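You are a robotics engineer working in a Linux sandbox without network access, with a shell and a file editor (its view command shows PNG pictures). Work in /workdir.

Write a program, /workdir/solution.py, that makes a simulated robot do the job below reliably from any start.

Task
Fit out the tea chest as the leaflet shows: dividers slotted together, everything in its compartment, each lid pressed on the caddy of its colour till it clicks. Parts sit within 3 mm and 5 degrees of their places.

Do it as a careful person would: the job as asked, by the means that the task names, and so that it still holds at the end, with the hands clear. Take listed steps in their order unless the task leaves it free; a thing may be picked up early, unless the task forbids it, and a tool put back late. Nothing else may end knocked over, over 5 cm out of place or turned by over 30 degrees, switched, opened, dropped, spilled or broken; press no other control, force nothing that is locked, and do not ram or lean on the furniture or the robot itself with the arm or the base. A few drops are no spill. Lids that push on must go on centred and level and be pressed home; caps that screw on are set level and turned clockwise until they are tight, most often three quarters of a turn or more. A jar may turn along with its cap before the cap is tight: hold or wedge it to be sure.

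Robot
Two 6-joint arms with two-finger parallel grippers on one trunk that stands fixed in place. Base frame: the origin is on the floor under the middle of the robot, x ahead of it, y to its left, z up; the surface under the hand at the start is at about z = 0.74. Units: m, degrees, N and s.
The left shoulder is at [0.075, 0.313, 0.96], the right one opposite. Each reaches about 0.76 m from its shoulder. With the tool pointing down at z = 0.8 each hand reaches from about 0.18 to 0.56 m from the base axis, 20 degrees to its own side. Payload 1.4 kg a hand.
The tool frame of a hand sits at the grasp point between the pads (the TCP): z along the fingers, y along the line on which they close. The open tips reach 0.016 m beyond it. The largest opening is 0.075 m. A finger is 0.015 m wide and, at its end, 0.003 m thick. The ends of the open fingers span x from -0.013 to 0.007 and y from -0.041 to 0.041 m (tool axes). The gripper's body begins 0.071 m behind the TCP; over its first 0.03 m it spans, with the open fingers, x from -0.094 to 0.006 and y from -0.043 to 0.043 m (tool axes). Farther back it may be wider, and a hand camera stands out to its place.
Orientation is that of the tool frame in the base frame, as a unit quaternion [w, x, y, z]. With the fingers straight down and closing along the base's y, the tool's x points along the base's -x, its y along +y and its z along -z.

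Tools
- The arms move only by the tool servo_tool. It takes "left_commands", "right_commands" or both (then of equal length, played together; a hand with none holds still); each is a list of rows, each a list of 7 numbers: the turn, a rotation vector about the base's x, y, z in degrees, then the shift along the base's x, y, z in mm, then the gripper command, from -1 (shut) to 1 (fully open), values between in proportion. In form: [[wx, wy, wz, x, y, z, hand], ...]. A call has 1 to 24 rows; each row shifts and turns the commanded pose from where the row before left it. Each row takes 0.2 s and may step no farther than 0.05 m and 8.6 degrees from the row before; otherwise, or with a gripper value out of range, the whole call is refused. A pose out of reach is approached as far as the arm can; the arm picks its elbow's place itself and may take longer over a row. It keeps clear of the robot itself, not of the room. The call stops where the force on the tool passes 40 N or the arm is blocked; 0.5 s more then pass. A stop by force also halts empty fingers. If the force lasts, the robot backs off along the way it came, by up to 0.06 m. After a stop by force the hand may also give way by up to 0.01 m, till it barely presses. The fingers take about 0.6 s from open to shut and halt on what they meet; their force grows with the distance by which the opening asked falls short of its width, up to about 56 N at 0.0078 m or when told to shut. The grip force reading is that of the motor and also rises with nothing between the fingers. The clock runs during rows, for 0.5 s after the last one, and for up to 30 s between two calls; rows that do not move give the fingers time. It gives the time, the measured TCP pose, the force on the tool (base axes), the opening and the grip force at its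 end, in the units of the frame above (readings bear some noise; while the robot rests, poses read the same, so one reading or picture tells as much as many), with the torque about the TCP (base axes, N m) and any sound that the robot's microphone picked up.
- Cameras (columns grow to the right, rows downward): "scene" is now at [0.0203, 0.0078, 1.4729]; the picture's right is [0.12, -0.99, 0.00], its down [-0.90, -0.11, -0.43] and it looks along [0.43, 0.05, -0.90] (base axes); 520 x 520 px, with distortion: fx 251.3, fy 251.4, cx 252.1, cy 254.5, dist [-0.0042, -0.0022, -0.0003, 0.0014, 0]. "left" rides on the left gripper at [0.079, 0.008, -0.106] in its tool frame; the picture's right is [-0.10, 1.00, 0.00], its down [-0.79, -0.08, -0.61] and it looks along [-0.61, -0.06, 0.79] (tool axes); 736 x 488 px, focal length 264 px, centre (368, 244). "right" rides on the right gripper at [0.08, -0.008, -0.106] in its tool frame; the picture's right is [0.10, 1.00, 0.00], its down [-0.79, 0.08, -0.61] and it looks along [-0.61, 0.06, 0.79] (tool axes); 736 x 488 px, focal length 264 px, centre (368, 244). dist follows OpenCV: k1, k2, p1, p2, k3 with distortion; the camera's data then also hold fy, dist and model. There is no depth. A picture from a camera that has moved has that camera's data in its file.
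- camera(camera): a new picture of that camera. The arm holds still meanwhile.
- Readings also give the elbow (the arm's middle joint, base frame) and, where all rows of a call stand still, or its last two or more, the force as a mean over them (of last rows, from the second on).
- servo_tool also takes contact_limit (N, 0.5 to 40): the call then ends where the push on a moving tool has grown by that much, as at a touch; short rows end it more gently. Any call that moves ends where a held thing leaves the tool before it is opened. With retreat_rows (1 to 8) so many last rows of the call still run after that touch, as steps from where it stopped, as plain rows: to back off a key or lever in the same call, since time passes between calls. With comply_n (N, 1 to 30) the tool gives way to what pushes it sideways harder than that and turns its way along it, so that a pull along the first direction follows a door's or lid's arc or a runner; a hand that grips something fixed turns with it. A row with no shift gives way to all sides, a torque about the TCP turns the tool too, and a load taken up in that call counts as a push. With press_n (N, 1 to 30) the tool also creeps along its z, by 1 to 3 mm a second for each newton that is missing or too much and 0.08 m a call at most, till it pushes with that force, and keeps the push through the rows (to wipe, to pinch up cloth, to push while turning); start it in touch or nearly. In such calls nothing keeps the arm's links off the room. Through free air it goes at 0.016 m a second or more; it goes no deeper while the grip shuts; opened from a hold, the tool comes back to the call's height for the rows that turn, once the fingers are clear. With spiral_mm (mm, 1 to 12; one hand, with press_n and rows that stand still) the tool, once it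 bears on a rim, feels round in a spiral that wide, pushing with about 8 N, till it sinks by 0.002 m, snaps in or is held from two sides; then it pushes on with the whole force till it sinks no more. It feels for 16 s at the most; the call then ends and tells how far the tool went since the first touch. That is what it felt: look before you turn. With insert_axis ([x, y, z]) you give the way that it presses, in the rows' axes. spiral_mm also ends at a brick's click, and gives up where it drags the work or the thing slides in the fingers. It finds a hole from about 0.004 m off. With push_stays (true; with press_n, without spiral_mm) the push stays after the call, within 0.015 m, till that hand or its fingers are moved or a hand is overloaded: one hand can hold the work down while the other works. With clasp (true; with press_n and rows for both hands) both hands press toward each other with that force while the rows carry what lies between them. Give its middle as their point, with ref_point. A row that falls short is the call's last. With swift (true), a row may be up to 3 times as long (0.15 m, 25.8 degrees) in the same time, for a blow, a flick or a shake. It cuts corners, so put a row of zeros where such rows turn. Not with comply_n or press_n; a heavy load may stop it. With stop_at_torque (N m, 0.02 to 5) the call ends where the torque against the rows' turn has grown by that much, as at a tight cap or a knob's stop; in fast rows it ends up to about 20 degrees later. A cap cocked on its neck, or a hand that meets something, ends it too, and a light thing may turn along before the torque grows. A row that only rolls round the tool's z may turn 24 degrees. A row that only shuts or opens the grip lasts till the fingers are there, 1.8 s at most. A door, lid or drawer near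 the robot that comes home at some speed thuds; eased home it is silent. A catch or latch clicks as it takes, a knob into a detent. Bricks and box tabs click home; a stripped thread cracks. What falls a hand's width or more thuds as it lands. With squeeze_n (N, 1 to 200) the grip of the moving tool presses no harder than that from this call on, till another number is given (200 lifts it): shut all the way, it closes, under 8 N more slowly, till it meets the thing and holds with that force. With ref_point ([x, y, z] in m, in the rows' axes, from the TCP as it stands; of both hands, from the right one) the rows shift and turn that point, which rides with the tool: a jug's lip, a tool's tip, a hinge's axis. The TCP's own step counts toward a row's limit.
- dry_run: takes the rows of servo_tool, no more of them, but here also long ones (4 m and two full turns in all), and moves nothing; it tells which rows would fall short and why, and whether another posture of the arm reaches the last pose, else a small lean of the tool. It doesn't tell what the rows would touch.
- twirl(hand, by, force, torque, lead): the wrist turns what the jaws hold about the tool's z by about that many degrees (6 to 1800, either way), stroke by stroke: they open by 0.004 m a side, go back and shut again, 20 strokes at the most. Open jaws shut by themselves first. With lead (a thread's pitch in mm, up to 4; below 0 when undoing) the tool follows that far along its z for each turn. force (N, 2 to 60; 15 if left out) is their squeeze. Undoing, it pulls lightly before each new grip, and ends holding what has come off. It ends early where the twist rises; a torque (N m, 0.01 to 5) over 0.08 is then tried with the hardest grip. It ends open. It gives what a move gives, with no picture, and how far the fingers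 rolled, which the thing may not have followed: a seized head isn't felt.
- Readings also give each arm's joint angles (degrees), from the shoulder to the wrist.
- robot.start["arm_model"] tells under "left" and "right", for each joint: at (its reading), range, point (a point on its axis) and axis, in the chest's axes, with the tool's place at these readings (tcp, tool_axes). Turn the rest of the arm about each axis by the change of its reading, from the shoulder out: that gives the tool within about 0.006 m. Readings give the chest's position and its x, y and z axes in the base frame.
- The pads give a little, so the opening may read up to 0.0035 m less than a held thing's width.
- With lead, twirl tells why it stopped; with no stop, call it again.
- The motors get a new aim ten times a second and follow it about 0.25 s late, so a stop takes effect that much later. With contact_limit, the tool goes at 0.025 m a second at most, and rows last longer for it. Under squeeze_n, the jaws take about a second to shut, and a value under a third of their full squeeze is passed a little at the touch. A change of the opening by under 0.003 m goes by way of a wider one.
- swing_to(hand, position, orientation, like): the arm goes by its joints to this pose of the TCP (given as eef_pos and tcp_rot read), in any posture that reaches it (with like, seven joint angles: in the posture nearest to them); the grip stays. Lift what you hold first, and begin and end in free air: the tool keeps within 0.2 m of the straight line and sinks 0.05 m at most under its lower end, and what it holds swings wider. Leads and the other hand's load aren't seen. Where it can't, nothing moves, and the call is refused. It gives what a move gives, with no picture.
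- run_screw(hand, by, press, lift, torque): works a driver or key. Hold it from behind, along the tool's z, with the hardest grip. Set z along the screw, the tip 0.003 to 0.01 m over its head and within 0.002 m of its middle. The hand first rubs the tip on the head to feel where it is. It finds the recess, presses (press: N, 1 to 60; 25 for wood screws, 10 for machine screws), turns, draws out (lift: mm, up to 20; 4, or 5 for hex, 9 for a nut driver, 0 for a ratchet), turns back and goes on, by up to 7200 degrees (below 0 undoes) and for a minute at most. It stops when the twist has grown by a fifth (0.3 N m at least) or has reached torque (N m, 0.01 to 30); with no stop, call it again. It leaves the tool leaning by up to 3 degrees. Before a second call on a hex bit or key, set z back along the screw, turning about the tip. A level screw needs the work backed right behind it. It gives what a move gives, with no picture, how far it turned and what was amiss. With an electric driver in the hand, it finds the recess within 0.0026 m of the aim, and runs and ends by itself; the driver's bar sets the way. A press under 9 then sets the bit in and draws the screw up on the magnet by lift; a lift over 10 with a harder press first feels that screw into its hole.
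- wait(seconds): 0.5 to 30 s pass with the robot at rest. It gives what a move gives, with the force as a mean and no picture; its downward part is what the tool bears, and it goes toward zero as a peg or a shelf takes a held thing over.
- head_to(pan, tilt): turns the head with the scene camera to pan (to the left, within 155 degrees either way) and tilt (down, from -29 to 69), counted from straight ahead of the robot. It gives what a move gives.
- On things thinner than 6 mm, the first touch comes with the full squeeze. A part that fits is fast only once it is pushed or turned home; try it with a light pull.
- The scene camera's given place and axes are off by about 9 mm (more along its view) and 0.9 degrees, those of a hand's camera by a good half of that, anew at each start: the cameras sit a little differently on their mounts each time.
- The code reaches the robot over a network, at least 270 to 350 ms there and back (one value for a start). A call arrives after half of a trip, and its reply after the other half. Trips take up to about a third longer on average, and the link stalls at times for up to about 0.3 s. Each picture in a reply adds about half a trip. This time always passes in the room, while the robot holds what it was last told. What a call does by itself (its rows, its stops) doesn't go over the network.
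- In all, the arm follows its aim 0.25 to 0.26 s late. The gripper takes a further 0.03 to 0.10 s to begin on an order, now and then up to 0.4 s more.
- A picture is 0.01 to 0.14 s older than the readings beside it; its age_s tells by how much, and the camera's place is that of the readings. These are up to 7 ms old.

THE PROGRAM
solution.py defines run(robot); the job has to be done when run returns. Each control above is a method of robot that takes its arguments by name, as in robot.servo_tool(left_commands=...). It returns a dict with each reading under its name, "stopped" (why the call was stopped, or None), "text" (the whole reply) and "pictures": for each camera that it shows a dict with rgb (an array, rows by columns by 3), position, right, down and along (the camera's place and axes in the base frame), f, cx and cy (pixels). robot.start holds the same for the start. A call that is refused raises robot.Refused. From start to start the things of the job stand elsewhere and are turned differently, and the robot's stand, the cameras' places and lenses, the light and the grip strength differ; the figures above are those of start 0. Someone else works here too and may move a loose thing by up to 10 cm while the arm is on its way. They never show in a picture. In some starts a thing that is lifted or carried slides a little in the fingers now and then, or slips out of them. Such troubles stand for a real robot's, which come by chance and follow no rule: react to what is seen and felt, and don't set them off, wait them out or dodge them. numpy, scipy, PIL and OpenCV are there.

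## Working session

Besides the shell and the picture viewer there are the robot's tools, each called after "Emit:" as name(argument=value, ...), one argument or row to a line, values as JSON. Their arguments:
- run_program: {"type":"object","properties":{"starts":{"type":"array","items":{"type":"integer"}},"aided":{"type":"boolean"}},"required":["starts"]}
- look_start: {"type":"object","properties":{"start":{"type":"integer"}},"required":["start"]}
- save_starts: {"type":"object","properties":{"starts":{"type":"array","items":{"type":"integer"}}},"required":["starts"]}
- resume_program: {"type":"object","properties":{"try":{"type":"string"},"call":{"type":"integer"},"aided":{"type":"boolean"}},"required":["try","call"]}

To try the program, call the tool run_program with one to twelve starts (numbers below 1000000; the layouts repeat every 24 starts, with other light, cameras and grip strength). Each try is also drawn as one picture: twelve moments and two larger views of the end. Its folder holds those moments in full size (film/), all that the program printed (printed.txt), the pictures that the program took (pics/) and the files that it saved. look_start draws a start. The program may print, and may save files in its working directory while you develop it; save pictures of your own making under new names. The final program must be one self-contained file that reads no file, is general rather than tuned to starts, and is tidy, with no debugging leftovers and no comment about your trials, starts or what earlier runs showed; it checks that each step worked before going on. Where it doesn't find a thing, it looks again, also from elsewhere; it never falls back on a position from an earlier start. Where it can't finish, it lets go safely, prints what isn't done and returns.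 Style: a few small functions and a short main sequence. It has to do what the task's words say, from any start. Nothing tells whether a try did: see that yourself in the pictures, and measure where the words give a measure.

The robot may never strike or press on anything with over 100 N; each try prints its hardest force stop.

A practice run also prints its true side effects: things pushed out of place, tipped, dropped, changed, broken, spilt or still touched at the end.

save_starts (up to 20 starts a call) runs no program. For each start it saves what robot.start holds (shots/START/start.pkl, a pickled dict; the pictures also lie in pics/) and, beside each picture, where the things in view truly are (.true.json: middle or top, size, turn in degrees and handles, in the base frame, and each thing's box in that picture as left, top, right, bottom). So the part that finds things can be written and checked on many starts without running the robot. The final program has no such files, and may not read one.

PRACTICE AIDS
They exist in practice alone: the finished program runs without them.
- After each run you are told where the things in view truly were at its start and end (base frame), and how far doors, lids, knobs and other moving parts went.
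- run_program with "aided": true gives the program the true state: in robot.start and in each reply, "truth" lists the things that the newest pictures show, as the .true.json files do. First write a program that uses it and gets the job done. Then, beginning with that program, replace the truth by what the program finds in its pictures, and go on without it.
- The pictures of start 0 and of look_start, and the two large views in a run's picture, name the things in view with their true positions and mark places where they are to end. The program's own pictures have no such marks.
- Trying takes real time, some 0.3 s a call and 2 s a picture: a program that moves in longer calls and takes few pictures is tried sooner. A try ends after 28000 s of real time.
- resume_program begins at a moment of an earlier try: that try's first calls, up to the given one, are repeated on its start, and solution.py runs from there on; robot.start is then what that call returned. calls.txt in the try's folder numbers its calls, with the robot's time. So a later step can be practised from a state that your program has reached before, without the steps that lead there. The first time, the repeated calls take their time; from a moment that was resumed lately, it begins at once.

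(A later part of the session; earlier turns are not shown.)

```bash
cd /workdir; cat src/c_vision.py
```

```text
# ---------------------------------------------------------------- vision

class Thing:
    def __init__(self, kind, colour, pose=None):
        self.kind, self.colour, self.pose = kind, colour, pose
        self.stowed, self.last_seen, self.searches, self.taken_at = False, None, 0, None
        self.size, self.round = np.array(KINDS[kind][1], float), KINDS[kind][2]

    def __str__(self):
        return f"{self.colour} {self.kind}"

    def lose(self, reason):
        """Notes that the thing has to be looked for. Returns the setback that this is."""
        if self.pose is not None:
            self.last_seen, self.searches = place_of(self.middle()), 0
        self.pose, self.stowed = None, False
        return Setback(f"the {self} {reason}")

    def edges(self, eye):
        return KINDS[self.kind][0](eye, self.colour)

    def middle(self, pose=None):
        return (self.pose if pose is None else pose) @ shift(z=self.size[Z] / 2)

    def corners(self, pose=None):
        """The corners of the box around it, and the middles of the box's long edges."""
        return apply(self.pose if pose is None else pose, np.transpose(grid((-.5, 0, .5), (-.5, .5), (0, 1))) * self.size)

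    def bottom(self, pose):
        """The height of its lowest point."""
        half, up = self.size / 2, abs(pose[Z, :3])
        depth = half[Z] * up[Z] + half[X] * norm(up[:2]) if self.round else half @ up
        return self.middle(pose)[Z, 3] - depth

    def solids(self, pose=None):
        """The boxes or cylinders it is made of: middle pose, half size, whether round."""
        middle = self.middle(pose)
        if self.kind != "chest":
            return [(middle, self.size / 2, self.round)]
        walls = [((x, 0, 0), (5.5, 149, 22.5)) for x in (-59.5, 59.5)]
        walls += [((0, y, 0), (65, 5.5, 22.5)) for y in (-143.5, 143.5)]
        return [(middle @ shift(*at), np.array(half), False) for at, half in walls]


def hidden(eye, points, solids):
    """Which points one of the solids hides from the eye; one that holds the eye does not."""
    if not solids:
        return np.zeros(len(points), bool)
    middles, halves, is_round = map(np.array, zip(*solids))
    local = apply(inv(middles), eye[None])[:, 0]
    inward = inv(middles @ turn(Z, is_round * np.degrees(np.arctan2(local[:, Y], local[:, X]))))
    origin = np.moveaxis(apply(inward, points), -1, 0)
    ray = np.moveaxis(apply(inward, eye[None]), -1, 0) - origin + 1e-6
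    centre, half = -origin / ray, halves.T[..., None] / abs(ray)
    first, last = (centre - half).max(0), (centre + half).min(0)
    return ((np.maximum(first, 1.5 / norm(points - eye)) < last) & (last < 1)).any(0)


def ramp(values, low, high):
    return np.clip((values - low) / (high - low), 0, 1)


def alignment(edges, normals):
    """How well samples of an edge map run across the normals, from -1 to 1."""
    x, y = np.moveaxis(normals, -1, 0)
    return (edges[..., 0] * (x * x - y * y) + edges[..., 1] * 2 * x * y) / (x * x + y * y + 1e-6)


class View:
    """A picture with its camera's pose; colours are counted relative to the table's white."""

    def __init__(self, picture, pose, white):
        self.pose, self.focal = pose, picture["f"]
        self.centre = np.array([picture["cx"], picture["cy"]]) - .5
        self.rgb, self.white = picture["rgb"], white
        self.covered = np.zeros(self.rgb.shape[:2], np.uint8)
        self.maps, self.sketches = None, {}

    def patch(self, pixels=((0, 0), (9999, 9999)), margin=0):
        """The part of the picture around the pixels. Only a patch keeps maps, which are large."""
        if self.maps is not None:
            return self
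        size = np.array(self.covered.shape[::-1])
        left, top = corner = np.clip(np.min(pixels, 0) - margin, 0, size - 8).astype(int)
        right, bottom = np.clip(np.max(pixels, 0) + margin, corner + 8, size).astype(int)
        patch = copy.copy(self)
        patch.rgb, patch.covered = self.rgb[top:bottom, left:right], self.covered[top:bottom, left:right]
        patch.centre, patch.maps = self.centre - corner, {}
        return patch

    def sketch(self, name):
        """A small blurred copy of the named map."""
        if not self.sketches:
            patch = self.patch()
            self.sketches = {key: patch.map(key, 3)[::4, ::4].copy() for key in (*COLOURS, "edges", "curls", "blank")}
        return self.sketches[name]

    def glimpse(self, name, points):
        return self.sample(self.sketch(name), self.project(points) / 4)

    def white_discs(self, middles, radius):
        """How much each of the points looks like the middle of a level white disc."""
        rims = self.project(CIRCLE[::5] * radius, shift(*middles.T))
        normals = (np.roll(rims, 1, 1) - np.roll(rims, -1, 1))[..., ::-1] * np.float32([1, -1])
        return alignment(self.sample(self.sketch("edges"), rims / 4), normals).mean(1) * self.glimpse("blank", middles)

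    def project(self, points, poses=np.eye(4)):
        """The pixels of the points, which are given in the frame of a pose or of each of many."""
        seen = (inv(self.pose) @ poses).astype(np.float32)
        x, y, z = np.moveaxis(seen[..., :3, :3] @ np.float32(points).T + seen[..., :3, 3:], -2, 0)
        scale = self.focal / np.maximum(z, 1)
        return np.stack([np.clip(along * scale + np.float32(centre), -2000, 3000)
                         for along, centre in zip((x, y), self.centre)], -1)

    @staticmethod
    def sample(image, pixels, outside=0.):
        where = pixels.reshape(-1, pixels.shape[-2], 2).astype(np.float32)
        values = cv2.remap(image, where, None, cv2.INTER_LINEAR, borderValue=(outside,) * 4)
        return values.reshape(pixels.shape[:-1] + image.shape[2:])

    def shows(self, pixels):
        return self.sample(self.covered, pixels, 255) == 0

    def cover(self, tool, opening, margin=5):
        """Marks the pixels that the camera's own hand takes up."""
        sections = finger_sections(opening)
        parts = [finger[k:k + 2].reshape(-1, 3) for finger in sections for k in range(len(FINGER) - 1)]
        parts.append(np.transpose(grid((-94, 6), (-44, 44), (-63, -125))))
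        mask = np.zeros(self.covered.shape, np.uint8)
        for corners in parts:
            pixels = np.round(self.project(corners, tool)).astype(np.int32)
            cv2.fillConvexPoly(mask, cv2.convexHull(pixels), 255)
        self.covered = cv2.dilate(mask, np.ones((margin, margin), np.uint8))

    def uncovered(self):
        view = copy.copy(self)
        view.covered = np.zeros_like(self.covered)
        return view

    def map(self, name, blur=0):
        """How much each pixel has the named colour, or else the picture's edges, curls or blanks."""
        if (name, blur) not in self.maps:
            if blur:
                result = cv2.GaussianBlur(self.map(name), (0, 0), blur)
            else:
                result = self.colour_map(*COLOURS[name]) if name in COLOURS else getattr(self, name)()
                result[self.covered > 0] *= name == "smooth"
            self.maps[name, blur] = result
        return self.maps[name, blur]

    def smooth(self):
        return cv2.GaussianBlur(self.rgb / np.float32(self.white), (0, 0), .7)

    def edges(self):
        """The direction of each pixel's edge, as the cosine and sine of twice its angle."""
        smooth = np.log(cv2.GaussianBlur(self.map("smooth"), (0, 0), .6) + .06)
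        gx, gy = (cv2.Sobel(smooth, -1, *order, scale=1 / 8) for order in ((1, 0), (0, 1)))
        xx, yy, xy = (cv2.transform(a * b, np.ones((1, 3))) for a, b in ((gx, gx), (gy, gy), (gx, gy)))
        return np.dstack([xx - yy, 2 * xy]) / (xx + yy + 6e-4)[..., None]

    def curls(self):
        """Where white things have edges that run in many directions."""
        busy = cv2.GaussianBlur(norm(self.map("edges")), (0, 0), 6) - norm(self.map("edges", 6))
        return 3 * busy * self.map("white", 6) ** 2

    def blank(self):
        """Where white things have no edges."""
        return self.map("white") * (1 - norm(self.map("edges")))

    def colour_map(self, hue, spread, saturation, brightness):
        if "hue" not in self.maps:
            red, green, blue = cv2.split(np.log(self.map("smooth") + .04))
            strength, angle = cv2.cartToPolar(red - (green + blue) / 2, (green - blue) * .866)
            self.maps["hue"] = np.degrees(angle), strength, np.exp(cv2.max(red, cv2.max(green, blue))) - .04
        angle, strength, value = self.maps["hue"]
        off = np.abs(angle - hue % 360)
        result = ramp(np.minimum(off, 360 - off), 2 * spread, spread)
        for measure, (low, high) in ((strength, saturation), (value, brightness)):
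            result *= ramp(measure, low - .2 * abs(low), low + .2 * abs(low)) * ramp(measure, 1.2 * high, .8 * high)
        return result


class Outline:
    """The edge samples of a shape at a pose, without those that solids hide from the camera."""

    def __init__(self, view, edges_of, pose, solids=()):
        eye = apply(inv(pose), place_of(view.pose))
        points, along, outward, colours = np.split(np.vstack(edges_of(eye)), [3, 6, 9], 1)
        across = unit(np.cross(along, points - eye))
        across *= np.where(np.sum(across * outward, 1) < 0, -1, 1)[:, None]
        keep = ~hidden(place_of(view.pose), apply(pose, points), solids)
        keep &= norm(np.cross(along, unit(points - eye))) > .25
        self.total, self.points, self.colours = len(points), points[keep], colours[keep, 0]
        self.across = (across * norm(points - eye)[:, None] / view.focal)[keep]

    def thin(self, count):
        step = len(self.points) // count + 1
        self.points, self.colours, self.across = self.points[::step], self.colours[::step], self.across[::step]
        self.total /= step

    def groups(self):
        return [(name, self.colours == k) for k, name in enumerate(COLOURS) if k in self.colours]

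    def rough_score(self, view, poses, blur):
        """How well the blurred picture bears out each of many poses."""
        inner, outer = (view.project(self.points + side * blur * self.across, poses)
                        for side in (-1, 1))
        score = alignment(view.sample(view.map("edges", blur * .6), (inner + outer) / 2), outer - inner).sum(-1)
        for colour, group in self.groups():
            image = view.map(colour, blur * .6)
            contrast = view.sample(image, inner[:, group]) - view.sample(image, outer[:, group])
            score += contrast.sum(-1) * (.3 if colour in ("white", "grey", "dark") else 1.5)
        return score / self.total

    def match(self, view, pose, reach):
        """Looks across each sample for an edge. Gives its normal, offset, weight and colour."""
        pixels = view.project(self.points, pose)
        normals = unit(view.project(self.points + self.across, pose) - pixels)
        offsets = np.arange(-reach - 1, reach + 1.1, .5)
        track = pixels[:, None] + normals[:, None] * offsets[:, None]
        aside = normals[:, None, ::-1] * [-1.2, 1.2]
        strips = np.array([view.sample(view.map("smooth"), track + k * aside) for k in (-1, 0, 1)])
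        profile = strips.mean(0)
        slope = norm(profile[:, 2:] - profile[:, :-2])
        slant = norm(strips[2] - strips[0])[:, 2:-2] / 2.4
        left, here, right = slope[:, :-2], slope[:, 1:-1], slope[:, 2:]
        strength = here / (profile[:, 2:-2].mean(-1) + .15)
        merit = (here >= left) * (here > right) * (here > 2 * slant) * ramp(strength, .012, .03)
        merit *= strength / (strength + .1) * np.exp(-.5 * (offsets[2:-2] / reach) ** 2)
        tint = np.full(len(pixels), np.nan)
        for colour, group in self.groups():
            inner, outer = (view.sample(view.map(colour), track[group, 2:-2] + k * normals[group, None])
                            for k in (-2, 2))
            merit[group] *= .6 / reach + np.clip(inner - outer, 0, 1)
            tint[group] = inner[:, inner.shape[1] // 2]
        at = np.arange(len(pixels)), merit.argmax(1)
        bulge = np.maximum(2 * here[at] - left[at] - right[at], 1e-6)
        offset = offsets[2:-2][at[1]] + .25 * (right[at] - left[at]) / bulge
        clear = view.shows(track)
        middle = len(offsets) // 2
        shown = clear[:, middle - 4:middle + 5].all(1)
        weight = shown * clear[at[0], at[1] + 2] * (merit[at] > 0) * np.maximum(ramp(strength[at], 0, .08), .3)
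        if reach > 4:
            weight *= np.where(np.isnan(tint), .1, ramp(merit[at], 0, .3))
        return pixels, normals, np.where(weight > 0, offset, 0), weight, shown, tint


class Fit:
    """Fits a shape's edges to a picture.

    The shape may shift and turn about the pivot by about the given spread: six numbers, or
    the spread that an earlier fit has left.
    The result has the pose, the share of the samples that show, the share of these that
    lie on an edge (support) and have their colour (tint), and the remaining spread.
    """

    def __init__(self, view, edges_of, start, pivot, spread, solids=()):
        self.edges_of, self.solids = edges_of, solids
        self.pivot, self.lever = pivot, inv(pivot) @ start
        self.prior = np.diag(spread) if np.ndim(spread) == 1 else spread
        self.pose, self.offset, self.spread = start, np.zeros(6), self.prior
        self.shown = self.support = self.tint = self.quality = 0.
        outline = Outline(view, edges_of, start, solids)
        if len(outline.points) < 8:
            return
        pixels = view.project(outline.points, start)
        swing = view.project(outline.points, self.pose_at(self.prior)) - pixels
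        swing = np.median(norm(swing), 1).max()
        self.view = view.patch(pixels, 25 + 2.5 * swing)
        self.search(outline, swing)
        for reach in (20, 14, 8, 4, 3, 2, 2):
            if reach <= max(4, min(1.5 * swing, np.linalg.eigvalsh(np.cov(pixels.T))[0] ** .5 / 2)):
                self.refine(reach)

    def pose_at(self, offsets):
        return self.pivot @ twist(offsets) @ self.lever

    def found(self):
        """Whether the shape shows where it was expected to be."""
        return self.shown > .1 and self.support > np.interp(self.tint, (.05, .2, .6), (.7, .48, .4))

    def search(self, outline, swing):
        outline.thin(70)
        random, best = np.random.default_rng(0), np.zeros((1, 6))
        for count, width in ((800, 1.2), (350, .3), (200, .12)):
            offsets = best[np.arange(count) % len(best)] + random.normal(size=(count, 6)) @ self.prior * width
            offsets = np.vstack([best, offsets])
            blur = 6 if swing * width > 18 else 3 if swing * width > 5 else 1.5
            score = outline.rough_score(self.view, self.pose_at(offsets), blur)
            best = offsets[np.argsort(.004 * norm(offsets @ inv(self.prior)) ** 2 - score)[:10]]
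        self.offset, self.pose = best[0], self.pose_at(best[0])

    def refine(self, reach):
        outline = Outline(self.view, self.edges_of, self.pose, self.solids)
        if len(outline.points) < 8:
            return
        pixels, normals, found, weight, shown, tint = outline.match(self.view, self.pose, reach)
        stiffness = inv(self.prior.T @ self.prior)
        for _ in range(4):
            poses = self.pose_at(self.offset + .1 * np.eye(7, 6))
            moved = np.sum((self.view.project(outline.points, poses) - pixels) * normals, -1)
            miss, slopes = found - moved[6], (moved[:6] - moved[6]) / .1
            trust = weight / (1 + (miss / (reach * .2)) ** 2) / (reach * .3) ** 2
            information = (slopes * trust) @ slopes.T + stiffness
            pull = slopes @ (trust * miss) - stiffness @ self.offset
            self.offset = self.offset + np.linalg.solve(information, pull)
        self.pose = self.pose_at(self.offset)
        self.spread = np.linalg.cholesky(inv(information) + np.diag([.1] * 3 + [.01] * 3)).T
        self.shown = shown.sum() / outline.total
        self.support = np.sum((weight > 0) & (abs(miss) < .8)) / max(shown.sum(), 12)
        tint = tint[shown & ~np.isnan(tint)]
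        self.tint = tint.sum() / max(len(tint), 4)
        self.quality = self.support * (.3 + .7 * ramp(self.tint, .1, .6))
        self.debug = (pixels - self.view.centre, normals, found, weight, shown, miss)
```

```bash
cd /workdir; cat src/d_arm.py src/e_survey.py
```

```text
# ---------------------------------------------------------------- arms

TABLE, MAT = 740., 8.
CRUISE = TABLE + 92
# By how many degrees each joint trails its command through friction, and gives under 1 N m.
FRICTION = np.array([.24, .38, .3, .3, .24, .19])
SOFTNESS = np.array([1., 1, 1, 4.2, 4.2, 4.2])
# By how many degrees the base joint trails its motor, whose angle is what is read.
PLAY = .09
# What may be amiss with an arm: joint offsets, the seat of its hand, the seat of its base.
ERROR_SPREAD = np.array([.8, 1, 1, 4, 3, 4, 1, 1, .7, .3, .3, .2, 10, 2.5, 4, .25, .8, .01])
PARKED = np.array([-25., -22, 112, 78, 90, -25])


def camera_pose(picture):
    pose = shift(*np.multiply(picture["position"], 1000))
    axes = np.transpose([picture[axis] for axis in ("right", "down", "along")])
    pose[:3, :3] = Rotation.from_matrix(axes).as_matrix()
    return pose


def tool_reading(reply, name):
    w, x, y, z = reply[f"{name}_tcp_rot"]
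    pose = shift(*np.multiply(reply[f"{name}_eef_pos"], 1000))
    pose[:3, :3] = Rotation.from_quat([x, y, z, w]).as_matrix()
    return pose


def white_of(rgb):
    pixels = rgb[::4, ::4].reshape(-1, 3).astype(float)
    brightness = pixels.sum(1)
    return np.median(pixels[brightness >= np.percentile(brightness, 85)], 0)


class Arm:
    """One arm. Its methods take and give true poses; joint angles are as they are read."""

    def __init__(self, robot, name, side):
        self.robot, self.name, self.side = robot, name, side
        self.error = np.zeros(len(ERROR_SPREAD))
        self.grip, self.load, self.white, self.clicked = 1., None, None, False
        self.joints, self.tried = inverse(side, tool_reading(robot.start, name))[0], []
        self.take_reading(robot.start)
        self.aim, self.command, self.drift = self.joints, self.joints, np.zeros(6)
        self.given_mount = inv(forward(side, self.joints)) @ camera_pose(robot.start["pictures"][name])
        self.mount = self.given_mount

    def take_reading(self, reply):
        self.opening = reply[f"{self.name}_grip_width"] * 1000
        self.reply = reply
        self.follow(tool_reading(reply, self.name))

    def follow(self, reading):
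        """Takes the joint angles, and the place of the load, from a tool pose as it is read."""
        joints = inverse(self.side, reading)[0]
        self.lag = np.clip(joints[0] - self.joints[0], -PLAY, PLAY)
        self.joints = joints - [self.lag, 0, 0, 0, 0, 0]
        if self.load:
            self.load[0].pose = self.tool @ self.load[1]

    @staticmethod
    def joint_errors(joints, error):
        """By how much the joints truly differ from their readings: offsets, and sag."""
        out = np.sin(np.radians(np.cumsum(joints[..., 1:4], -1) - [0, ELBOW_BEND, 0]))
        return error[:6] + out @ [[0, .57, 0, 0, 0, 0], [0, .3, .15, 0, 0, 0], [0, 0, .1, .7, 0, 0]]

    def base_error(self, error):
        return shift(*shoulder(self.side)) @ twist(error[12:]) @ shift(*-shoulder(self.side))

    def tool_at(self, joints, error=None):
        error = self.error if error is None else error
        true = joints + self.joint_errors(joints, error)
        return self.base_error(error) @ forward(self.side, true) @ twist(error[6:12])

    @property
    def tool(self):
        return self.tool_at(self.joints)

    def joints_for(self, tool):
        """The joint readings for the pose(s), and the margin left to the arm's limits."""
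        tool = inv(self.base_error(self.error)) @ tool @ inv(twist(self.error[6:12]))
        true, slack = inverse(self.side, tool)
        joints = true - self.joint_errors(true - self.joint_errors(true, self.error), self.error)
        room = np.minimum(joints - LOWEST, HIGHEST - joints).min(-1) - 3
        return joints, np.minimum(np.minimum(room, slack - 2), joints[..., 2] - ELBOW_BEND - 6)

    def drawn_in(self, tool, margin=0):
        """The pose, drawn toward the shoulder as far as it takes to reach it with the margin."""
        inward = unit((shoulder(self.side) - place_of(tool)) * [1, 1, 0])
        poses = shift(*np.outer(inward, np.arange(0, 150, 2))) @ tool
        margins = self.joints_for(poses)[1]
        return poses[np.argmax(margins > (margin if margins.max() > margin else 0))]

    def staleness(self, tools):
        """How much each of the poses is like one that has been tried for the same part."""
        return sum(np.exp(-norm(step_between(tools, tried) / [40, 40, 40, 25, 25, 25]) ** 2) for tried in self.tried)

    def points(self):
        """Points on the hand and on what it holds, in the tool frame."""
        points = hand_points(self.opening)
        if self.load:
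            thing, hold = self.load
            points = np.vstack([points, thing.corners(hold)])
        return points

    def bottom(self, tool):
        return apply(tool, self.points())[..., Z].min(-1)

    def send(self, path):
        """Commands a list of joint angles, and makes sure of the load."""
        path = [self.command, *path]
        path = [self.command] + [row for a, b in zip(path, path[1:]) for row in self.swing(a, b, 48, 8.4)]
        poses = forward(self.side, np.array(path))
        rows = [[*map(float, step[3:]), *map(float, step[:3]), self.grip]
                for step in step_between(poses[:-1], poses[1:])]
        for first in range(0, len(rows), 24):
            try:
                reply = self.robot.servo_tool(**{f"{self.name}_commands": rows[first:first + 24]})
            except self.robot.Refused as refusal:
                self.rebase()
                raise Setback(f"a move of the {self.name} arm was refused: {refusal}")
            self.take_reading(reply)
            self.command = path[min(first + 24, len(rows))]
            self.clicked |= "snap" in reply["text"] or "click" in reply["text"]
            trouble = reply["stopped"] or "out of reach" in reply["text"] and "out of reach"
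            if trouble:
                self.rebase()
            if self.load and self.opening < .7 * self.load[0].size[Y] - 1.5:
                thing, self.load = self.load[0], None
                raise thing.lose("has slipped out")
            if trouble:
                raise Setback(f"the {self.name} arm fell short: {trouble}")

    def rebase(self):
        """Lets the place where the arm has come to rest count as its aim."""
        self.aim, self.command = self.joints, self.joints + self.drift

    def push(self, path):
        """Leads the joints along a path, each commanded ahead by what friction holds back."""
        commands = []
        for joints in path:
            self.drift = np.clip(self.drift + 8 * (joints - self.aim), -FRICTION, FRICTION)
            self.aim = joints
            commands.append(joints + self.drift)
        self.send(commands + commands[-1:])

    def move(self, path):
        """Follows a path through free air."""
        self.push(path)
        if norm(place_of(self.tool) - place_of(self.tool_at(self.aim))) > 12:
            self.push([self.aim])
        miss = step_between(self.tool, self.tool_at(self.aim))
        LOG('  move', self.name, len(path), 'miss', -miss, 'F', self.reply[f'{self.name}_force'])
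        self.rebase()
        if norm(miss[:3]) > 35:
            raise Setback(f"the {self.name} arm did not get where it was sent")

    def swing(self, start, end, pace=36., turning=7.):
        """Rows that lead by the joints from start to end."""
        for count in itertools.count(1):
            path = np.linspace(start, end, count + 1)
            poses = forward(self.side, path)
            steps = step_between(poses[:-1], poses[1:])
            if norm(steps[:, :3]).max() <= pace and norm(steps[:, 3:]).max() <= turning:
                return list(path[1:])

    def line(self, start, goal, pace):
        """Rows that lead straight from the joint angles at start to the goal pose."""
        pose = self.tool_at(start)
        step = step_between(pose, goal)
        count = int(max(norm(step[:3]) / pace, norm(step[3:]) / min(6, pace / 2))) + 1
        path = [start]
        for k in range(1, count + 1):
            path += self.swing(path[-1], self.joints_for(self.drawn_in(stepped(pose, step * k / count)))[0])
        return path[1:]

    def raised(self, tool, height):
        return self.drawn_in(shift(z=max(0, height - self.bottom(tool))) @ tool, 6)

    def route(self, goal):
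        """Rows that lead up, over all that stands on the table, and down to the goal."""
        for height in CRUISE + np.arange(0, 120, 15):
            up, over = (self.raised(pose, height) for pose in (self.tool_at(self.aim), goal))
            across = self.swing(self.joints_for(up)[0], self.joints_for(over)[0])
            if self.bottom(self.tool_at(np.array(across))).min() > CRUISE - 4:
                break
        rise = self.line(self.aim, up, 25)
        rise += rise[-1:] * (len(rise) > 1)
        descent = self.line(across[-1], goal, 20)
        return rise + across + across[-1:] * (len(descent) > 1) + descent

    def travel(self, goal):
        self.move(self.route(goal))

    def slide(self, goal, pace=12.):
        self.move(self.line(self.aim, goal, pace))

    def rise(self):
        """Draws the hand straight up, clear of all that stands on the table."""
        if self.bottom(self.tool) < CRUISE - 10:
            self.move(self.line(self.aim, self.raised(self.tool, CRUISE), 10))

    def settle(self, goal, within=.7, tries=6):
        """Nudges the load, or else the fingertips, to the goal; the height may be less exact."""
        points = self.load[0].corners(self.load[1]) if self.load else np.array([[0, 0, 16.]])
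        lead = self.joints.copy()
        for _ in range(tries):
            miss = apply(goal, points) - apply(self.tool, points)
            if (np.maximum(norm(miss[:, :2]), abs(miss[:, Z]) - 1.3) < within + norm(points) / 200).all():
                break
            aim = self.drawn_in(shift(z=-np.clip(miss[:, Z].mean(), -.7, .7)) @ goal)
            nudge = .8 * (self.joints_for(aim)[0] - self.joints)
            lead += nudge
            nudge[0] += .8 * (np.clip(5 * nudge[0], -PLAY, PLAY) - self.lag)
            self.send([self.command + nudge])
            held_up = norm(jacobian(self.side, self.joints)[:3] @ (lead - self.joints)) > 14
            if held_up:
                self.send([self.command + self.joints - lead])
            self.drift = np.clip(self.command - self.joints, -FRICTION, FRICTION)
            self.rebase()
            LOG('    nudge', step_between(goal, self.tool))
            if held_up:
                raise Setback(f"something holds the {self.name} hand up")

    def lean(self, goal, pace):
        """Aims at a goal that something may be in the way of."""
        self.push(self.line(self.aim, goal, pace))
        LOG('  lean', self.name, 'miss', step_between(goal, self.tool), 'F', self.reply[f'{self.name}_force'], self.reply[f'{self.name}_wrist_torque'])

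    def press(self, force):
        """Pushes straight down with the force, till the next move."""
        give = SOFTNESS * np.degrees(jacobian(self.side, self.joints)[Z]) * -force / 1000
        self.send([*np.linspace(self.command, self.aim + self.drift + give, 7)[[1, 2, 3, 4, 5, 6, 6, 6]]])
        LOG('  press', force, 'miss', step_between(self.tool_at(self.aim), self.tool), 'F', self.reply[f'{self.name}_force'], self.clicked)

    def park(self):
        if abs(self.joints - PARKED).max() > 3:
            self.travel(self.tool_at(PARKED))

    def holding(self, pose):
        """The tool pose at which the load has the given pose."""
        return pose @ inv(self.load[1])

        """The opening that the fingers take with the next move."""
        self.grip = float(np.clip(2 * opening / FULL_OPENING - 1, -1, 1))

    def grip_now(self, opening):
        self.set_grip(opening)
        self.push([self.aim])

    def look(self):
        picture = self.robot.camera(camera=self.name)["pictures"][self.name]
        self.follow(camera_pose(picture) @ inv(self.given_mount))
        if self.white is None:
            self.white = white_of(picture["rgb"])
        view = View(picture, self.tool @ self.mount, self.white)
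        view.cover(self.tool, self.opening)
        view.arm, view.joints = self, self.joints
        return view


# ---------------------------------------------------------------- getting to know the place

def find_chest(robot):
    """The chest, roughly, as the scene camera sees it."""
    picture = robot.camera(camera="scene")["pictures"]["scene"]
    view = View(picture, camera_pose(picture), white_of(picture["rgb"])).patch()
    chest = Thing("chest", "brown")
    fits = [Fit(view, chest.edges, start, start, (60, 60, 8, 1, 1, 5))
            for start in shift(*grid((430, 570), (-150, 0, 150)), TABLE)]
    best = max(fits, key=lambda fit: fit.quality)
    LOG('scene chest', untwist(best.pose), best.quality)
    if best.quality < .4:
        raise Setback("the chest is not to be seen")
    chest.pose = shift(*best.pose[:2, 3], TABLE) @ turn(Z, heading_of(best.pose))
    return chest


def vantages(arm, chest, lowest=CRUISE + 10):
    """Many tool poses that the arm reaches, well above the table and short of the leaflet."""
    bearing, out, height, aim, tilt, roll = RANDOM.uniform(
        (-75, 200, lowest + 15, -100, -20, -15), (40, 600, 1030, 100, 50, 15), (6000, 6)).T
    tools = (shift(*shoulder(arm.side)[:2], height) @ turn(Z, arm.side * bearing) @ shift(x=out)
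             @ pointing(aim, tilt) @ turn(X, roll))
    tools = tools[arm.joints_for(tools)[1] > 6]
    points = apply(tools, hand_points(FULL_OPENING)[::3])
    middle = place_of(chest.pose)
    return tools[(points[..., Z].min(1) > lowest) & (points[..., X].min(1) > 150)
                 & (points[..., X].max(1) < middle[X] + 130)
                 & (abs(points[..., Y] - middle[Y]).max(1) < 530)
                 & ((points[..., Y] * arm.side).min(1) > -150)]


def in_sight(arm, tools, points, margin=15):
    """For each tool pose, which points the open hand's camera would show."""
    picture = arm.robot.start["pictures"][arm.name]
    view = View(picture, np.eye(4), 1.)
    view.cover(inv(arm.mount), FULL_OPENING, 2 * margin)
    view.covered[:margin] = view.covered[:, :margin] = view.covered[:, -margin:] = 255
    return view.shows(view.project(points, inv(tools @ arm.mount)))


def find_fingers(arm, view):
    """Sets the camera's place on the hand by the look of the fingers."""
    start = view.pose @ inv(arm.given_mount)
    fit = Fit(view.uncovered(), lambda eye: finger_edges(arm.opening), start, view.pose, (5, 5, 6, .4, .4, .4))
    LOG('fingers', arm.name, fit.offset, fit.support)
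    return fit.support, inv(fit.pose) @ view.pose


def adjust(arms, chest, sightings):
    """Finds the arms' errors and the chest's pose that best explain where it was seen."""
    size = len(ERROR_SPREAD)
    first = np.array([*chest.pose[:2, 3], heading_of(chest.pose)])

    def unpack(values):
        x, y, heading = first + values[-3:]
        return values[:-3].reshape(-1, size), shift(x, y, TABLE) @ turn(Z, heading)

    def misses(values):
        errors, pose = unpack(values)
        result = [(errors / ERROR_SPREAD).ravel(), values[-3:] / [30, 30, 5]]
        for arm, error in zip(arms, errors):
            if sightings[arm]:
                joints, seen = map(np.array, zip(*sightings[arm]))
                miss = untwist(inv(arm.tool_at(joints, error)) @ pose @ inv(arm.mount @ seen))
                miss = miss / [1.5, 1.5, 1.5, .3, .3, .3]
                result.append((miss / (1 + (miss / 3) ** 2) ** .25).ravel())
        return np.concatenate(result)

    solution = least_squares(misses, np.concatenate([arm.error for arm in arms] + [np.zeros(3)]))
    errors, chest.pose = unpack(solution.x)
    for arm, error in zip(arms, errors):
        arm.error = error
    return np.sqrt(np.mean(solution.fun[2 * size + 3:] ** 2))


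def calibrate(arms, chest):
    """Shows each hand's camera the chest from several postures. Returns the pictures."""
    sightings, views = {arm: [] for arm in arms}, []
    corners = np.transpose(grid((-65, 0, 65), (-149, -75, 0, 75, 149), (0, 45)))
    for arm in arms:
        visited, mounts = [], []
        while len(sightings[arm]) < 6 and len(visited) < 10:
            tools = vantages(arm, chest, CRUISE + (10 if len(sightings[arm]) > 1 else 40))
            shown = in_sight(arm, tools, apply(chest.pose, corners), 25).mean(1)
            distance = norm(place_of(tools @ arm.mount) - place_of(chest.pose))
            joints = arm.joints_for(tools)[0]
            novelty = np.min([norm((joints - other) * [2, 2, 2, 1.5, 1, .5])
                              for other in visited or [joints]], 0)
            choice = np.argmax(np.minimum(novelty, 110) + 500 * shown - np.maximum(distance, 300) * .8)
            visited.append(joints[choice])
            arm.travel(tools[choice])
            view = arm.look()
            mounts.append(find_fingers(arm, view))
            arm.mount = max(mounts, key=lambda mount: mount[0])[1]
            view.pose = arm.tool @ arm.mount
            view.cover(arm.tool, arm.opening)
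            turns = 4.5 if len(sightings[arm]) < 2 else 2
            fit = Fit(view, chest.edges, chest.pose, view.pose, (12, 12, 12, turns, turns, turns))
            fit = Fit(view, chest.edges, fit.pose, fit.pose, (6, 6, 10, 3, 3, 3))
            views.append(view)
            if fit.quality > .7 and fit.shown > .6:
                sightings[arm].append((arm.joints, inv(view.pose) @ fit.pose))
                misfit = adjust(arms, chest, sightings)
                LOG('calib', arm.name, shown[choice], distance[choice], fit.quality, fit.shown, 'misfit', misfit)
        LOG('error', arm.name, arm.error, place_of(arm.mount) - place_of(arm.given_mount), untwist(chest.pose))
        if len(sightings[arm]) < 4:
            raise Setback(f"the {arm.name} camera does not make out the chest")
        arm.park()
    for view in views:
        view.pose = view.arm.tool_at(view.joints) @ view.arm.mount
    return views


def survey(arms, chest, spots, views=()):
    """Takes pictures until each of the spots has been seen twice from near by."""
    def coverage(arm, tools):
        rays = place_of(tools @ arm.mount)[:, None] - spots
        steepness = unit(rays)[..., Z]
        return (in_sight(arm, tools, spots) * ramp(norm(rays), 520, 340)
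                * ramp(steepness, .4, .65) * ramp(steepness, 1.02, .94))

    views = list(views)
    wanted = np.full(len(spots), 1.7)
    for view in views:
        wanted -= coverage(view.arm, view.arm.tool_at(view.joints[None]))[0]
    for arm in arms:
        own = (spots[:, Y] - chest.pose[Y, 3] / 2) * arm.side > 0
        if not own.any():
            continue
        tools = vantages(arm, chest)
        offered = coverage(arm, tools) * own
        for _ in range(6):
            gain = np.minimum(offered, np.maximum(wanted, 0)).sum(1) - norm(arm.joints_for(tools)[0] - arm.joints) * 2e-4 * own.sum()
            choice = np.argmax(gain)
            LOG('survey', arm.name, gain[choice], np.maximum(wanted, 0)[own].sum())
            if gain[choice] < .015 * own.sum():
                break
            arm.travel(tools[choice])
            views.append(arm.look())
            wanted -= coverage(arm, tools[choice:choice + 1])[0]
            offered[norm(place_of(tools) - place_of(tools[choice])) < 50] = 0
        arm.park()
    return views


def table_spots(chest):
    x, y = grid(np.arange(-215, 300, 35), np.arange(-525, 526, 35))
    spots = np.stack([x, y, np.full(len(x), 30)], 1)
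    return spots[(x < 200) | (abs(y) > 190)] + place_of(chest.pose)
```

```bash
cd /workdir; cat src/f_detect.py src/g_plan.py
```

```text
# ---------------------------------------------------------------- finding things

SURE = .66


def solids_of(things, but=()):
    return [solid for thing in things if thing.pose is not None and thing not in but
            for solid in thing.solids()]


def distances(points, solids):
    """About how far each point is from the nearest of the solids; below zero inside."""
    columns = np.ascontiguousarray(points.reshape(-1, 3).T)
    nearest = np.full(columns.shape[1], 1e3)
    for middle, half, is_round in solids:
        x, y, z = abs(middle[:3, :3].T @ (columns - middle[:3, 3:]))
        aside = np.sqrt(x * x + y * y) - half[X] if is_round else np.maximum(x - half[X], y - half[Y])
        nearest = np.minimum(nearest, np.maximum(aside, z - half[Z]))
    return nearest.reshape(points.shape[:-1])


def clearness(view, points):
    """How good a look the view has at each point."""
    rays = place_of(view.pose) - points
    return (view.shows(view.project(points)) * ramp(norm(rays), 750, 200) ** 2
            * ramp(unit(rays)[..., Z], .2, .6))


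def likeness(view, thing, spots):
    """How much the view looks as if the thing stood round each of the spots."""
    top = spots + [0, 0, thing.size[Z] * .36]
    if thing.kind == "caddy":
        wall = spots + unit((place_of(view.pose) - spots) * [1, 1, 0]) * thing.size[X] / 2
        return view.glimpse(thing.colour, wall) * (.4 + 2 * view.glimpse("dark", top))
    if thing.colour == "white":
        return view.glimpse("curls", spots) + 6.5 * view.white_discs(top, thing.size[X] / 2 - 1)
    return view.glimpse(thing.colour, spots)


def likely_spots(views, thing, floors):
    """The spots over the floors where the views agree best on the thing's looks."""
    spots = floors + [0, 0, thing.size[Z] * .6]
    votes, weights = 0, .15
    for view in views:
        weight = clearness(view, spots)
        votes, weights = votes + weight * likeness(view, thing, spots), weights + weight
    votes, best = votes / weights, []
    while votes.max() > .04 and len(best) < 60:
        best.append(spots[np.argmax(votes)])
        votes[norm((spots - best[-1]) * [1, 1, 2]) < 30] = 0
    return best


def rests(thing, toppled):
    """The attitudes in which a thing may rest, each with the height of its middle."""
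    width, depth, height = thing.size
    if not toppled:
        headings = [0] if thing.round else np.arange(0, 90 if width == depth else 180, 30)
        return [(turn(Z, heading), height / 2) for heading in headings]
    lying = [(turn(Z, heading) @ turn(X, 90), depth / 2) for heading in np.arange(0, 360, 30)]
    return lying + [(turn(X, 180), height / 2)] * (thing.kind == "lid")


def in_rack(thing, pose):
    """An upright divider stands in a rack on a mat; pictures tell little of its height."""
    return "divider" in thing.kind and lean_of(pose) < 10


def fit_thing(view, thing, pose, slack, lean, solids, heading=None, height=4):
    """Fits a thing that may have shifted by the slack and leant by the angle from the pose."""
    heading = heading or lean
    if in_rack(thing, pose):
        pose, lean, height = shift(*pose[:2, 3], TABLE + MAT) @ turn(Z, heading_of(pose)), .2, .5
    pivot = shift(*place_of(thing.middle(pose))) @ turn(Z, heading_of(pose))
    return Fit(view, thing.edges, pose, pivot, (*np.broadcast_to(slack, 2), height, lean, lean, heading), solids)


def refit(view, thing, pose, slack, solids, height=4):
    """Fits a thing anew. It counts as upright unless a lean fits clearly better."""
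    leaning = fit_thing(view, thing, pose, slack, 1.5 if "divider" in thing.kind else 4, solids, height=height)
    if lean_of(pose) > 45 or "divider" in thing.kind:
        return leaning
    top = place_of(pose @ shift(z=thing.size[Z] * .75))
    level = shift(*top) @ turn(Z, heading_of(pose)) @ shift(z=-thing.size[Z] * .75)
    upright = fit_thing(view, thing, level, slack, .4, solids, 4, height)
    return max(upright, leaning, key=lambda fit: fit.quality + .06 * (fit is upright))


def best_views(views, points, solids, count=3):
    merits = [np.mean(clearness(view, points) * ~hidden(place_of(view.pose), points, solids)) for view in views]
    return [views[k] for k in np.argsort(merits)[::-1][:count] if merits[k] > .04]


def overlaps(thing, pose, solids):
    return distances(place_of(thing.middle(pose)), solids) < min(thing.size) / 2 * (thing.kind != "lid")


def examine(views, thing, spot, toppled, solids):
    """The pose near a spot that fits the thing best, and how well the clearest views agree."""
    slack = (14 + max(thing.size[X] - 50, 0) / 3, 14)
    starts = [shift(*spot) @ shift(z=height - thing.size[Z] * .6) @ attitude @ shift(z=-thing.size[Z] / 2)
              for attitude, height in rests(thing, toppled)]
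    best = None, 0
    for view in best_views(views, spot + CIRCLE[::5] * max(thing.size) * .6, solids, 2):
        patch = view.patch(view.project(spot + CIRCLE * (max(thing.size) + 25)), 30)
        fits = [fit_thing(patch, thing, start, slack, 6, solids, 12) for start in starts]
        fits = [fit for fit in fits if not overlaps(thing, fit.pose, solids)]
        for fit in sorted(fits, key=lambda fit: -fit.quality * fit.shown ** .3)[:2]:
            if fit.quality < .3:
                continue
            checks = [refit(other, thing, fit.pose, (slack[X] - 11, 3), solids, 3)
                      for other in best_views(views, thing.corners(fit.pose), solids)]
            quality = np.average([check.quality for check in checks] + [0],
                                 weights=[check.shown for check in checks] + [.15])
            if quality > best[1]:
                best = max(checks, key=lambda check: check.quality * check.shown).pose, quality
        if best[1] > SURE:
            break
    return best


def detect(views, things, wanted, floors):
    """Looks in the views for the wanted things, large and sure ones first, and sets their poses."""
    spots, results = {}, {}

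    def best_find(thing, least, toppled):
        solids = solids_of(things)
        if str(thing) not in spots:
            spots[str(thing)] = likely_spots(views, thing, floors)
        free = [spot for spot in spots[str(thing)] if distances(spot, solids) > thing.size[Z] / 5]
        best = None, least - .15 * (thing.kind == "long divider")
        for spot in free[:2 if least == SURE and toppled else 7]:
            key = str(thing), toppled, *spot
            if key not in results or results[key][1] and overlaps(thing, results[key][0], solids):
                results[key] = examine(views, thing, spot, toppled, solids)
                LOG('examine', thing, toppled, spot, results[key][1], '' if results[key][0] is None else untwist(thing.middle(results[key][0])))
            if results[key][1] > best[1] and not overlaps(thing, results[key][0], solids):
                best = results[key]
            if best[1] > SURE:
                break
        return best

    groups = [list(group) for _, group in itertools.groupby(wanted, lambda thing: max(thing.size[X], 50))]
    for least, toppled, group in itertools.product((SURE, .54, .42), (False, True), groups):
        for _ in group:
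            finds = [(thing, *best_find(thing, least, toppled)) for thing in group if thing.pose is None
                     and (not toppled or thing.size[Z] > 50 or thing.last_seen is not None)]
            finds = [find for find in finds if find[1] is not None]
            if finds:
                thing, thing.pose, _ = max(finds, key=lambda find: find[2])


def table_floor(bounds):
    """Points on the table where a thing may lie, on a mat or not."""
    low, high = np.minimum(bounds[:, :2] + [[15, 35], [-35, -35]], 860)
    return np.transpose(grid(np.linspace(low[X], high[X], 115), np.linspace(low[Y], high[Y], 210), [TABLE + MAT / 2]))


def chest_floors(chest):
    """Points on the chest and on the parts in it, where a dropped thing may come to lie."""
    return apply(chest.pose, np.transpose(grid(np.arange(-60, 61, 5), np.arange(-145, 146, 5), (46, 65))))


def table_bounds(views, chest):
    """The lowest and the highest corner of the room over the table, found by its pale top."""
    bounds = np.array([place_of(chest.pose)] * 2) + [[0, 0, 0], [0, 0, 1000]]
    for end, axis in itertools.product((0, 1), (X, Y)):
        out, aside = grid(np.arange(170, 800, 4), np.arange(-150, 151, 50) * (3 - 2 * axis))
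        points = place_of(chest.pose) + np.outer(out * (2 * end - 1), np.eye(3)[axis]) + np.outer(aside, np.eye(3)[1 - axis])
        weights = np.array([clearness(view, points) for view in views])
        pale = np.sum(weights * [view.glimpse("white", points) for view in views], 0)
        excess = (2 * pale - weights.sum(0) - .01) / (weights.sum(0) + .01)
        bounds[end, axis] += (2 * end - 1) * (170 + 4 * np.argmax(np.cumsum(excess.reshape(-1, 7).sum(1))))
    return bounds


# ---------------------------------------------------------------- planning grips

# How far beyond the TCP the middle of a thing is held, and what speaks against holding it farther out.
PINCH, SHALLOW_PINCHES = 8., {13: 5, 19: 11, 22: 14, 25: 18, 27: 25}
# For each kind: the height of the fingertips over its foot, and the places along it to grip.
GRIPS = {"long divider": (22, (0, -56, -112)), "short divider": (22, (-29,)), "carton": (42, (0,)),
         "caddy": (41, (0,)), "closed caddy": (51, (0,)), "jar": (43, (0,)), "lid": (2.5, (0,))}
PICK_GAP, RELEASE_GAP, RAKE_GAP = 18., 7., 7.
RELAY_COST = 4.
BODY_FRONT, ARM_GAP, FAR_OFF = 170., 180., 670.


def ways_to_hold(thing):
    """Tool poses in the thing's frame, and what speaks against each.

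    A thing is held by its top, or by the very fingertips if it is far off, or by its side.
    """
    def by_top(tilts, pinch, height, along=0):
        attitudes = pointing(0, tilts) @ shift(z=-pinch)
        tips = apply(attitudes, finger_sections(0)[0, 0])[..., Z].min(1)
        return shift(x=along, z=height - tips) @ attitudes

    height, places = GRIPS[thing.kind]
    tilts = np.arange(-40, 71, 5)
    # Tilted backward, the hand's camera looks straight down on the load, which hides how it leans.
    blindness = 6 * ramp(tilts, -5, -20) * (thing.size[Z] > 50)
    groups = [(by_top(tilts, PINCH, height, along), rank + blindness) for rank, along in enumerate(places)]
    if "divider" not in thing.kind:
        tilts, farthest = (np.arange(48, 57), 19) if thing.kind == "lid" else (np.arange(58, 75, 2), 27)
        groups += [(by_top(tilts, pinch, thing.size[Z] - 8), cost)
                   for pinch, cost in SHALLOW_PINCHES.items() if pinch <= farthest]
    if "divider" not in thing.kind and lean_of(thing.pose) > 45:
        groups += [(shift(z=thing.size[Z] * .58) @ pointing(0, np.arange(-175, 180, 10)) @ shift(z=-PINCH - 3), 0)]
    return (np.concatenate([ways for ways, _ in groups]),
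            np.concatenate([np.broadcast_to(costs, len(ways)) for ways, costs in groups]))


def spun(thing, pose):
    """The poses in which the thing looks the same; of a round one, the first has a level y."""
    if not thing.round:
        return pose @ turn(Z, np.arange(0, 360, 90 if thing.size[X] == thing.size[Y] else 180))
    level = np.degrees(np.arctan2(pose[Z, Y], pose[Z, X]))
    return pose @ turn(Z, level + np.arange(0, 360, 10))


def tool_costs(bench, arm, thing, pose, tools, leeway=0):
    """How awkward each tool pose is for holding the thing at the pose.

    The cost is endless where the arm does not reach or the hand would touch something.
    """
    points = hand_points(thing.size[Y] + bench.gap_at(pose))
    allowance = 5 * ramp(points[:, Z], -15, -70) - leeway
    low, high = (BODY_FRONT, bench.bounds[0, Y] - 150, min(thing.bottom(pose), TABLE + 10)), bench.bounds[1]
    costs = np.full(tools.shape[:-2], np.inf)
    joints, margins = arm.joints_for(tools)
    usable = (margins > -leeway) & (apply(tools, points[::5])[..., Z].min(-1) > low[Z] - leeway)
    usable[usable] = arm_gap(arm.side, joints[usable], PARKED) > ARM_GAP - 5 * leeway
    if usable.any():
        points = apply(tools[usable], points)
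        near = [solid for solid in bench.solids(thing) if distances(place_of(pose), [solid]) < 260]
        x, y, z = np.moveaxis(points, -1, 0)
        room = np.minimum.reduce([high[X] - x, x - low[X], high[Y] - y, y - low[Y], 3 * (z - low[Z])])
        room[z < CRUISE] = np.minimum(room[z < CRUISE], distances(points[z < CRUISE], near))
        room = (room - allowance).min(-1)
        margins = np.minimum(margins[usable], arm.joints_for(shift(z=45) @ tools[usable])[1]).clip(-2)
        costs[usable] = (np.where(room > 0, 8 * np.exp(-room / 2.5), np.inf) + 8 * np.exp(-margins / 5)
                         + ((180 - lean_of(tools[usable])) / 40) ** 2 + abs(joints[usable][:, 5]) / 300
                         + 1.5 * arm.staleness(tools[usable]))
    return costs


def grip_costs(bench, arm, thing, pose, ways):
    """For each way to hold the thing at the pose: the best tool pose, and its cost."""
    tools = spun(thing, pose) @ ways[:, None]
    costs = tool_costs(bench, arm, thing, pose, tools)
    return tools[np.arange(len(ways)), costs.argmin(1)], costs.min(1)


def stops_for(bench, thing):
    """Poses in which the thing may be put down: on the strip in front of the chest, or in its rack."""
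    if "divider" in thing.kind:
        return [] if thing.taken_at is None else [thing.taken_at]
    spots = apply(bench.chest.pose, np.transpose(grid((-175, -125), np.arange(-130, 131, 65), [20])))
    spots = spots[(distances(spots, bench.solids(thing)) > 45) & (spots[:, X] > bench.bounds[0, X] + 40)]
    places = [(spot, rest) for spot in spots for rest in rests(thing, False)]
    if lean_of(thing.pose) > 45:
        places += [(spot, rest) for spot in spots[1:4] for rest in rests(thing, True)[:12]]
    return [shift(*spot[:2], TABLE + height) @ attitude @ shift(z=-thing.size[Z] / 2)
            for spot, (attitude, height) in places]


def rake_start(bench, arm, rake, lid):
    """Where a rake is to begin: beside the lid, and as far beyond it as the arm reaches."""
    x, y, _ = place_of(lid.pose) - shoulder(arm.side)
    angles = np.outer((45, 55, 62, 68, 73), (-1, 1)).ravel()
    starts = (shift(*lid.pose[:2, 3], lid.bottom(lid.pose) + 7)
              @ turn(Z, np.degrees(np.arctan2(y, x)) + angles) @ shift(x=RAKE_GAP + (lid.size[X] + rake.size[X]) / 2))
    ways, penalties = ways_to_hold(rake)
    costs = [min(grip_costs(bench, arm, rake, start, ways)[1] + penalties) for start in starts]
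    return starts[np.argmin(costs + .6 * abs(angles))]


class Plan:
    """How a thing best gets to its goal: at once, or by way of stops on the table."""

    def __init__(self, bench, thing, goal):
        self.bench, self.thing = bench, thing
        self.ways, self.penalties = ways_to_hold(thing)
        self.poses = [goal] + stops_for(bench, thing)
        costs = np.array([[self.putting(arm, k, self.ways)[1] + self.penalties for arm in bench.arms]
                          for k in range(len(self.poses))])
        self.remaining = np.array([0] + [np.inf] * (len(costs) - 1))
        for _ in range(4):
            self.onward = (costs + self.remaining[:, None, None]).min(0)
            self.remaining[1:] = RELAY_COST + (costs[1:] + self.onward).min((1, 2))

    def putting(self, arm, k, ways):
        tools, costs = grip_costs(self.bench, arm, self.thing, self.poses[k], ways)
        if k == 0:
            costs = 2 * costs + np.interp(180 - lean_of(tools), (30, 45, 55), (0, 7.5, 40))
        return tools, costs

    def taking(self, arm):
        """What it costs to begin with this arm, the way to hold the thing, and the tool pose."""
        tools, costs = grip_costs(self.bench, arm, self.thing, self.thing.pose, self.ways)
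        costs += self.penalties + self.onward[self.bench.arms.index(arm)]
        return costs.min(), self.ways[costs.argmin()], tools[costs.argmin()]

    def destination(self, arm):
        """Where the arm had best put the thing as it now holds it, and whether that is the goal."""
        options = [self.putting(arm, k, inv(arm.load[1])[None]) for k in range(len(self.poses))]
        costs = np.array([cost[0] for _, cost in options]) + np.minimum(self.remaining, 99)
        if np.isinf(costs.min()):
            raise Setback(f"the {arm.name} hand has no way to put the {self.thing} down")
        return options[costs.argmin()][0][0] @ arm.load[1], costs.argmin() == 0
```

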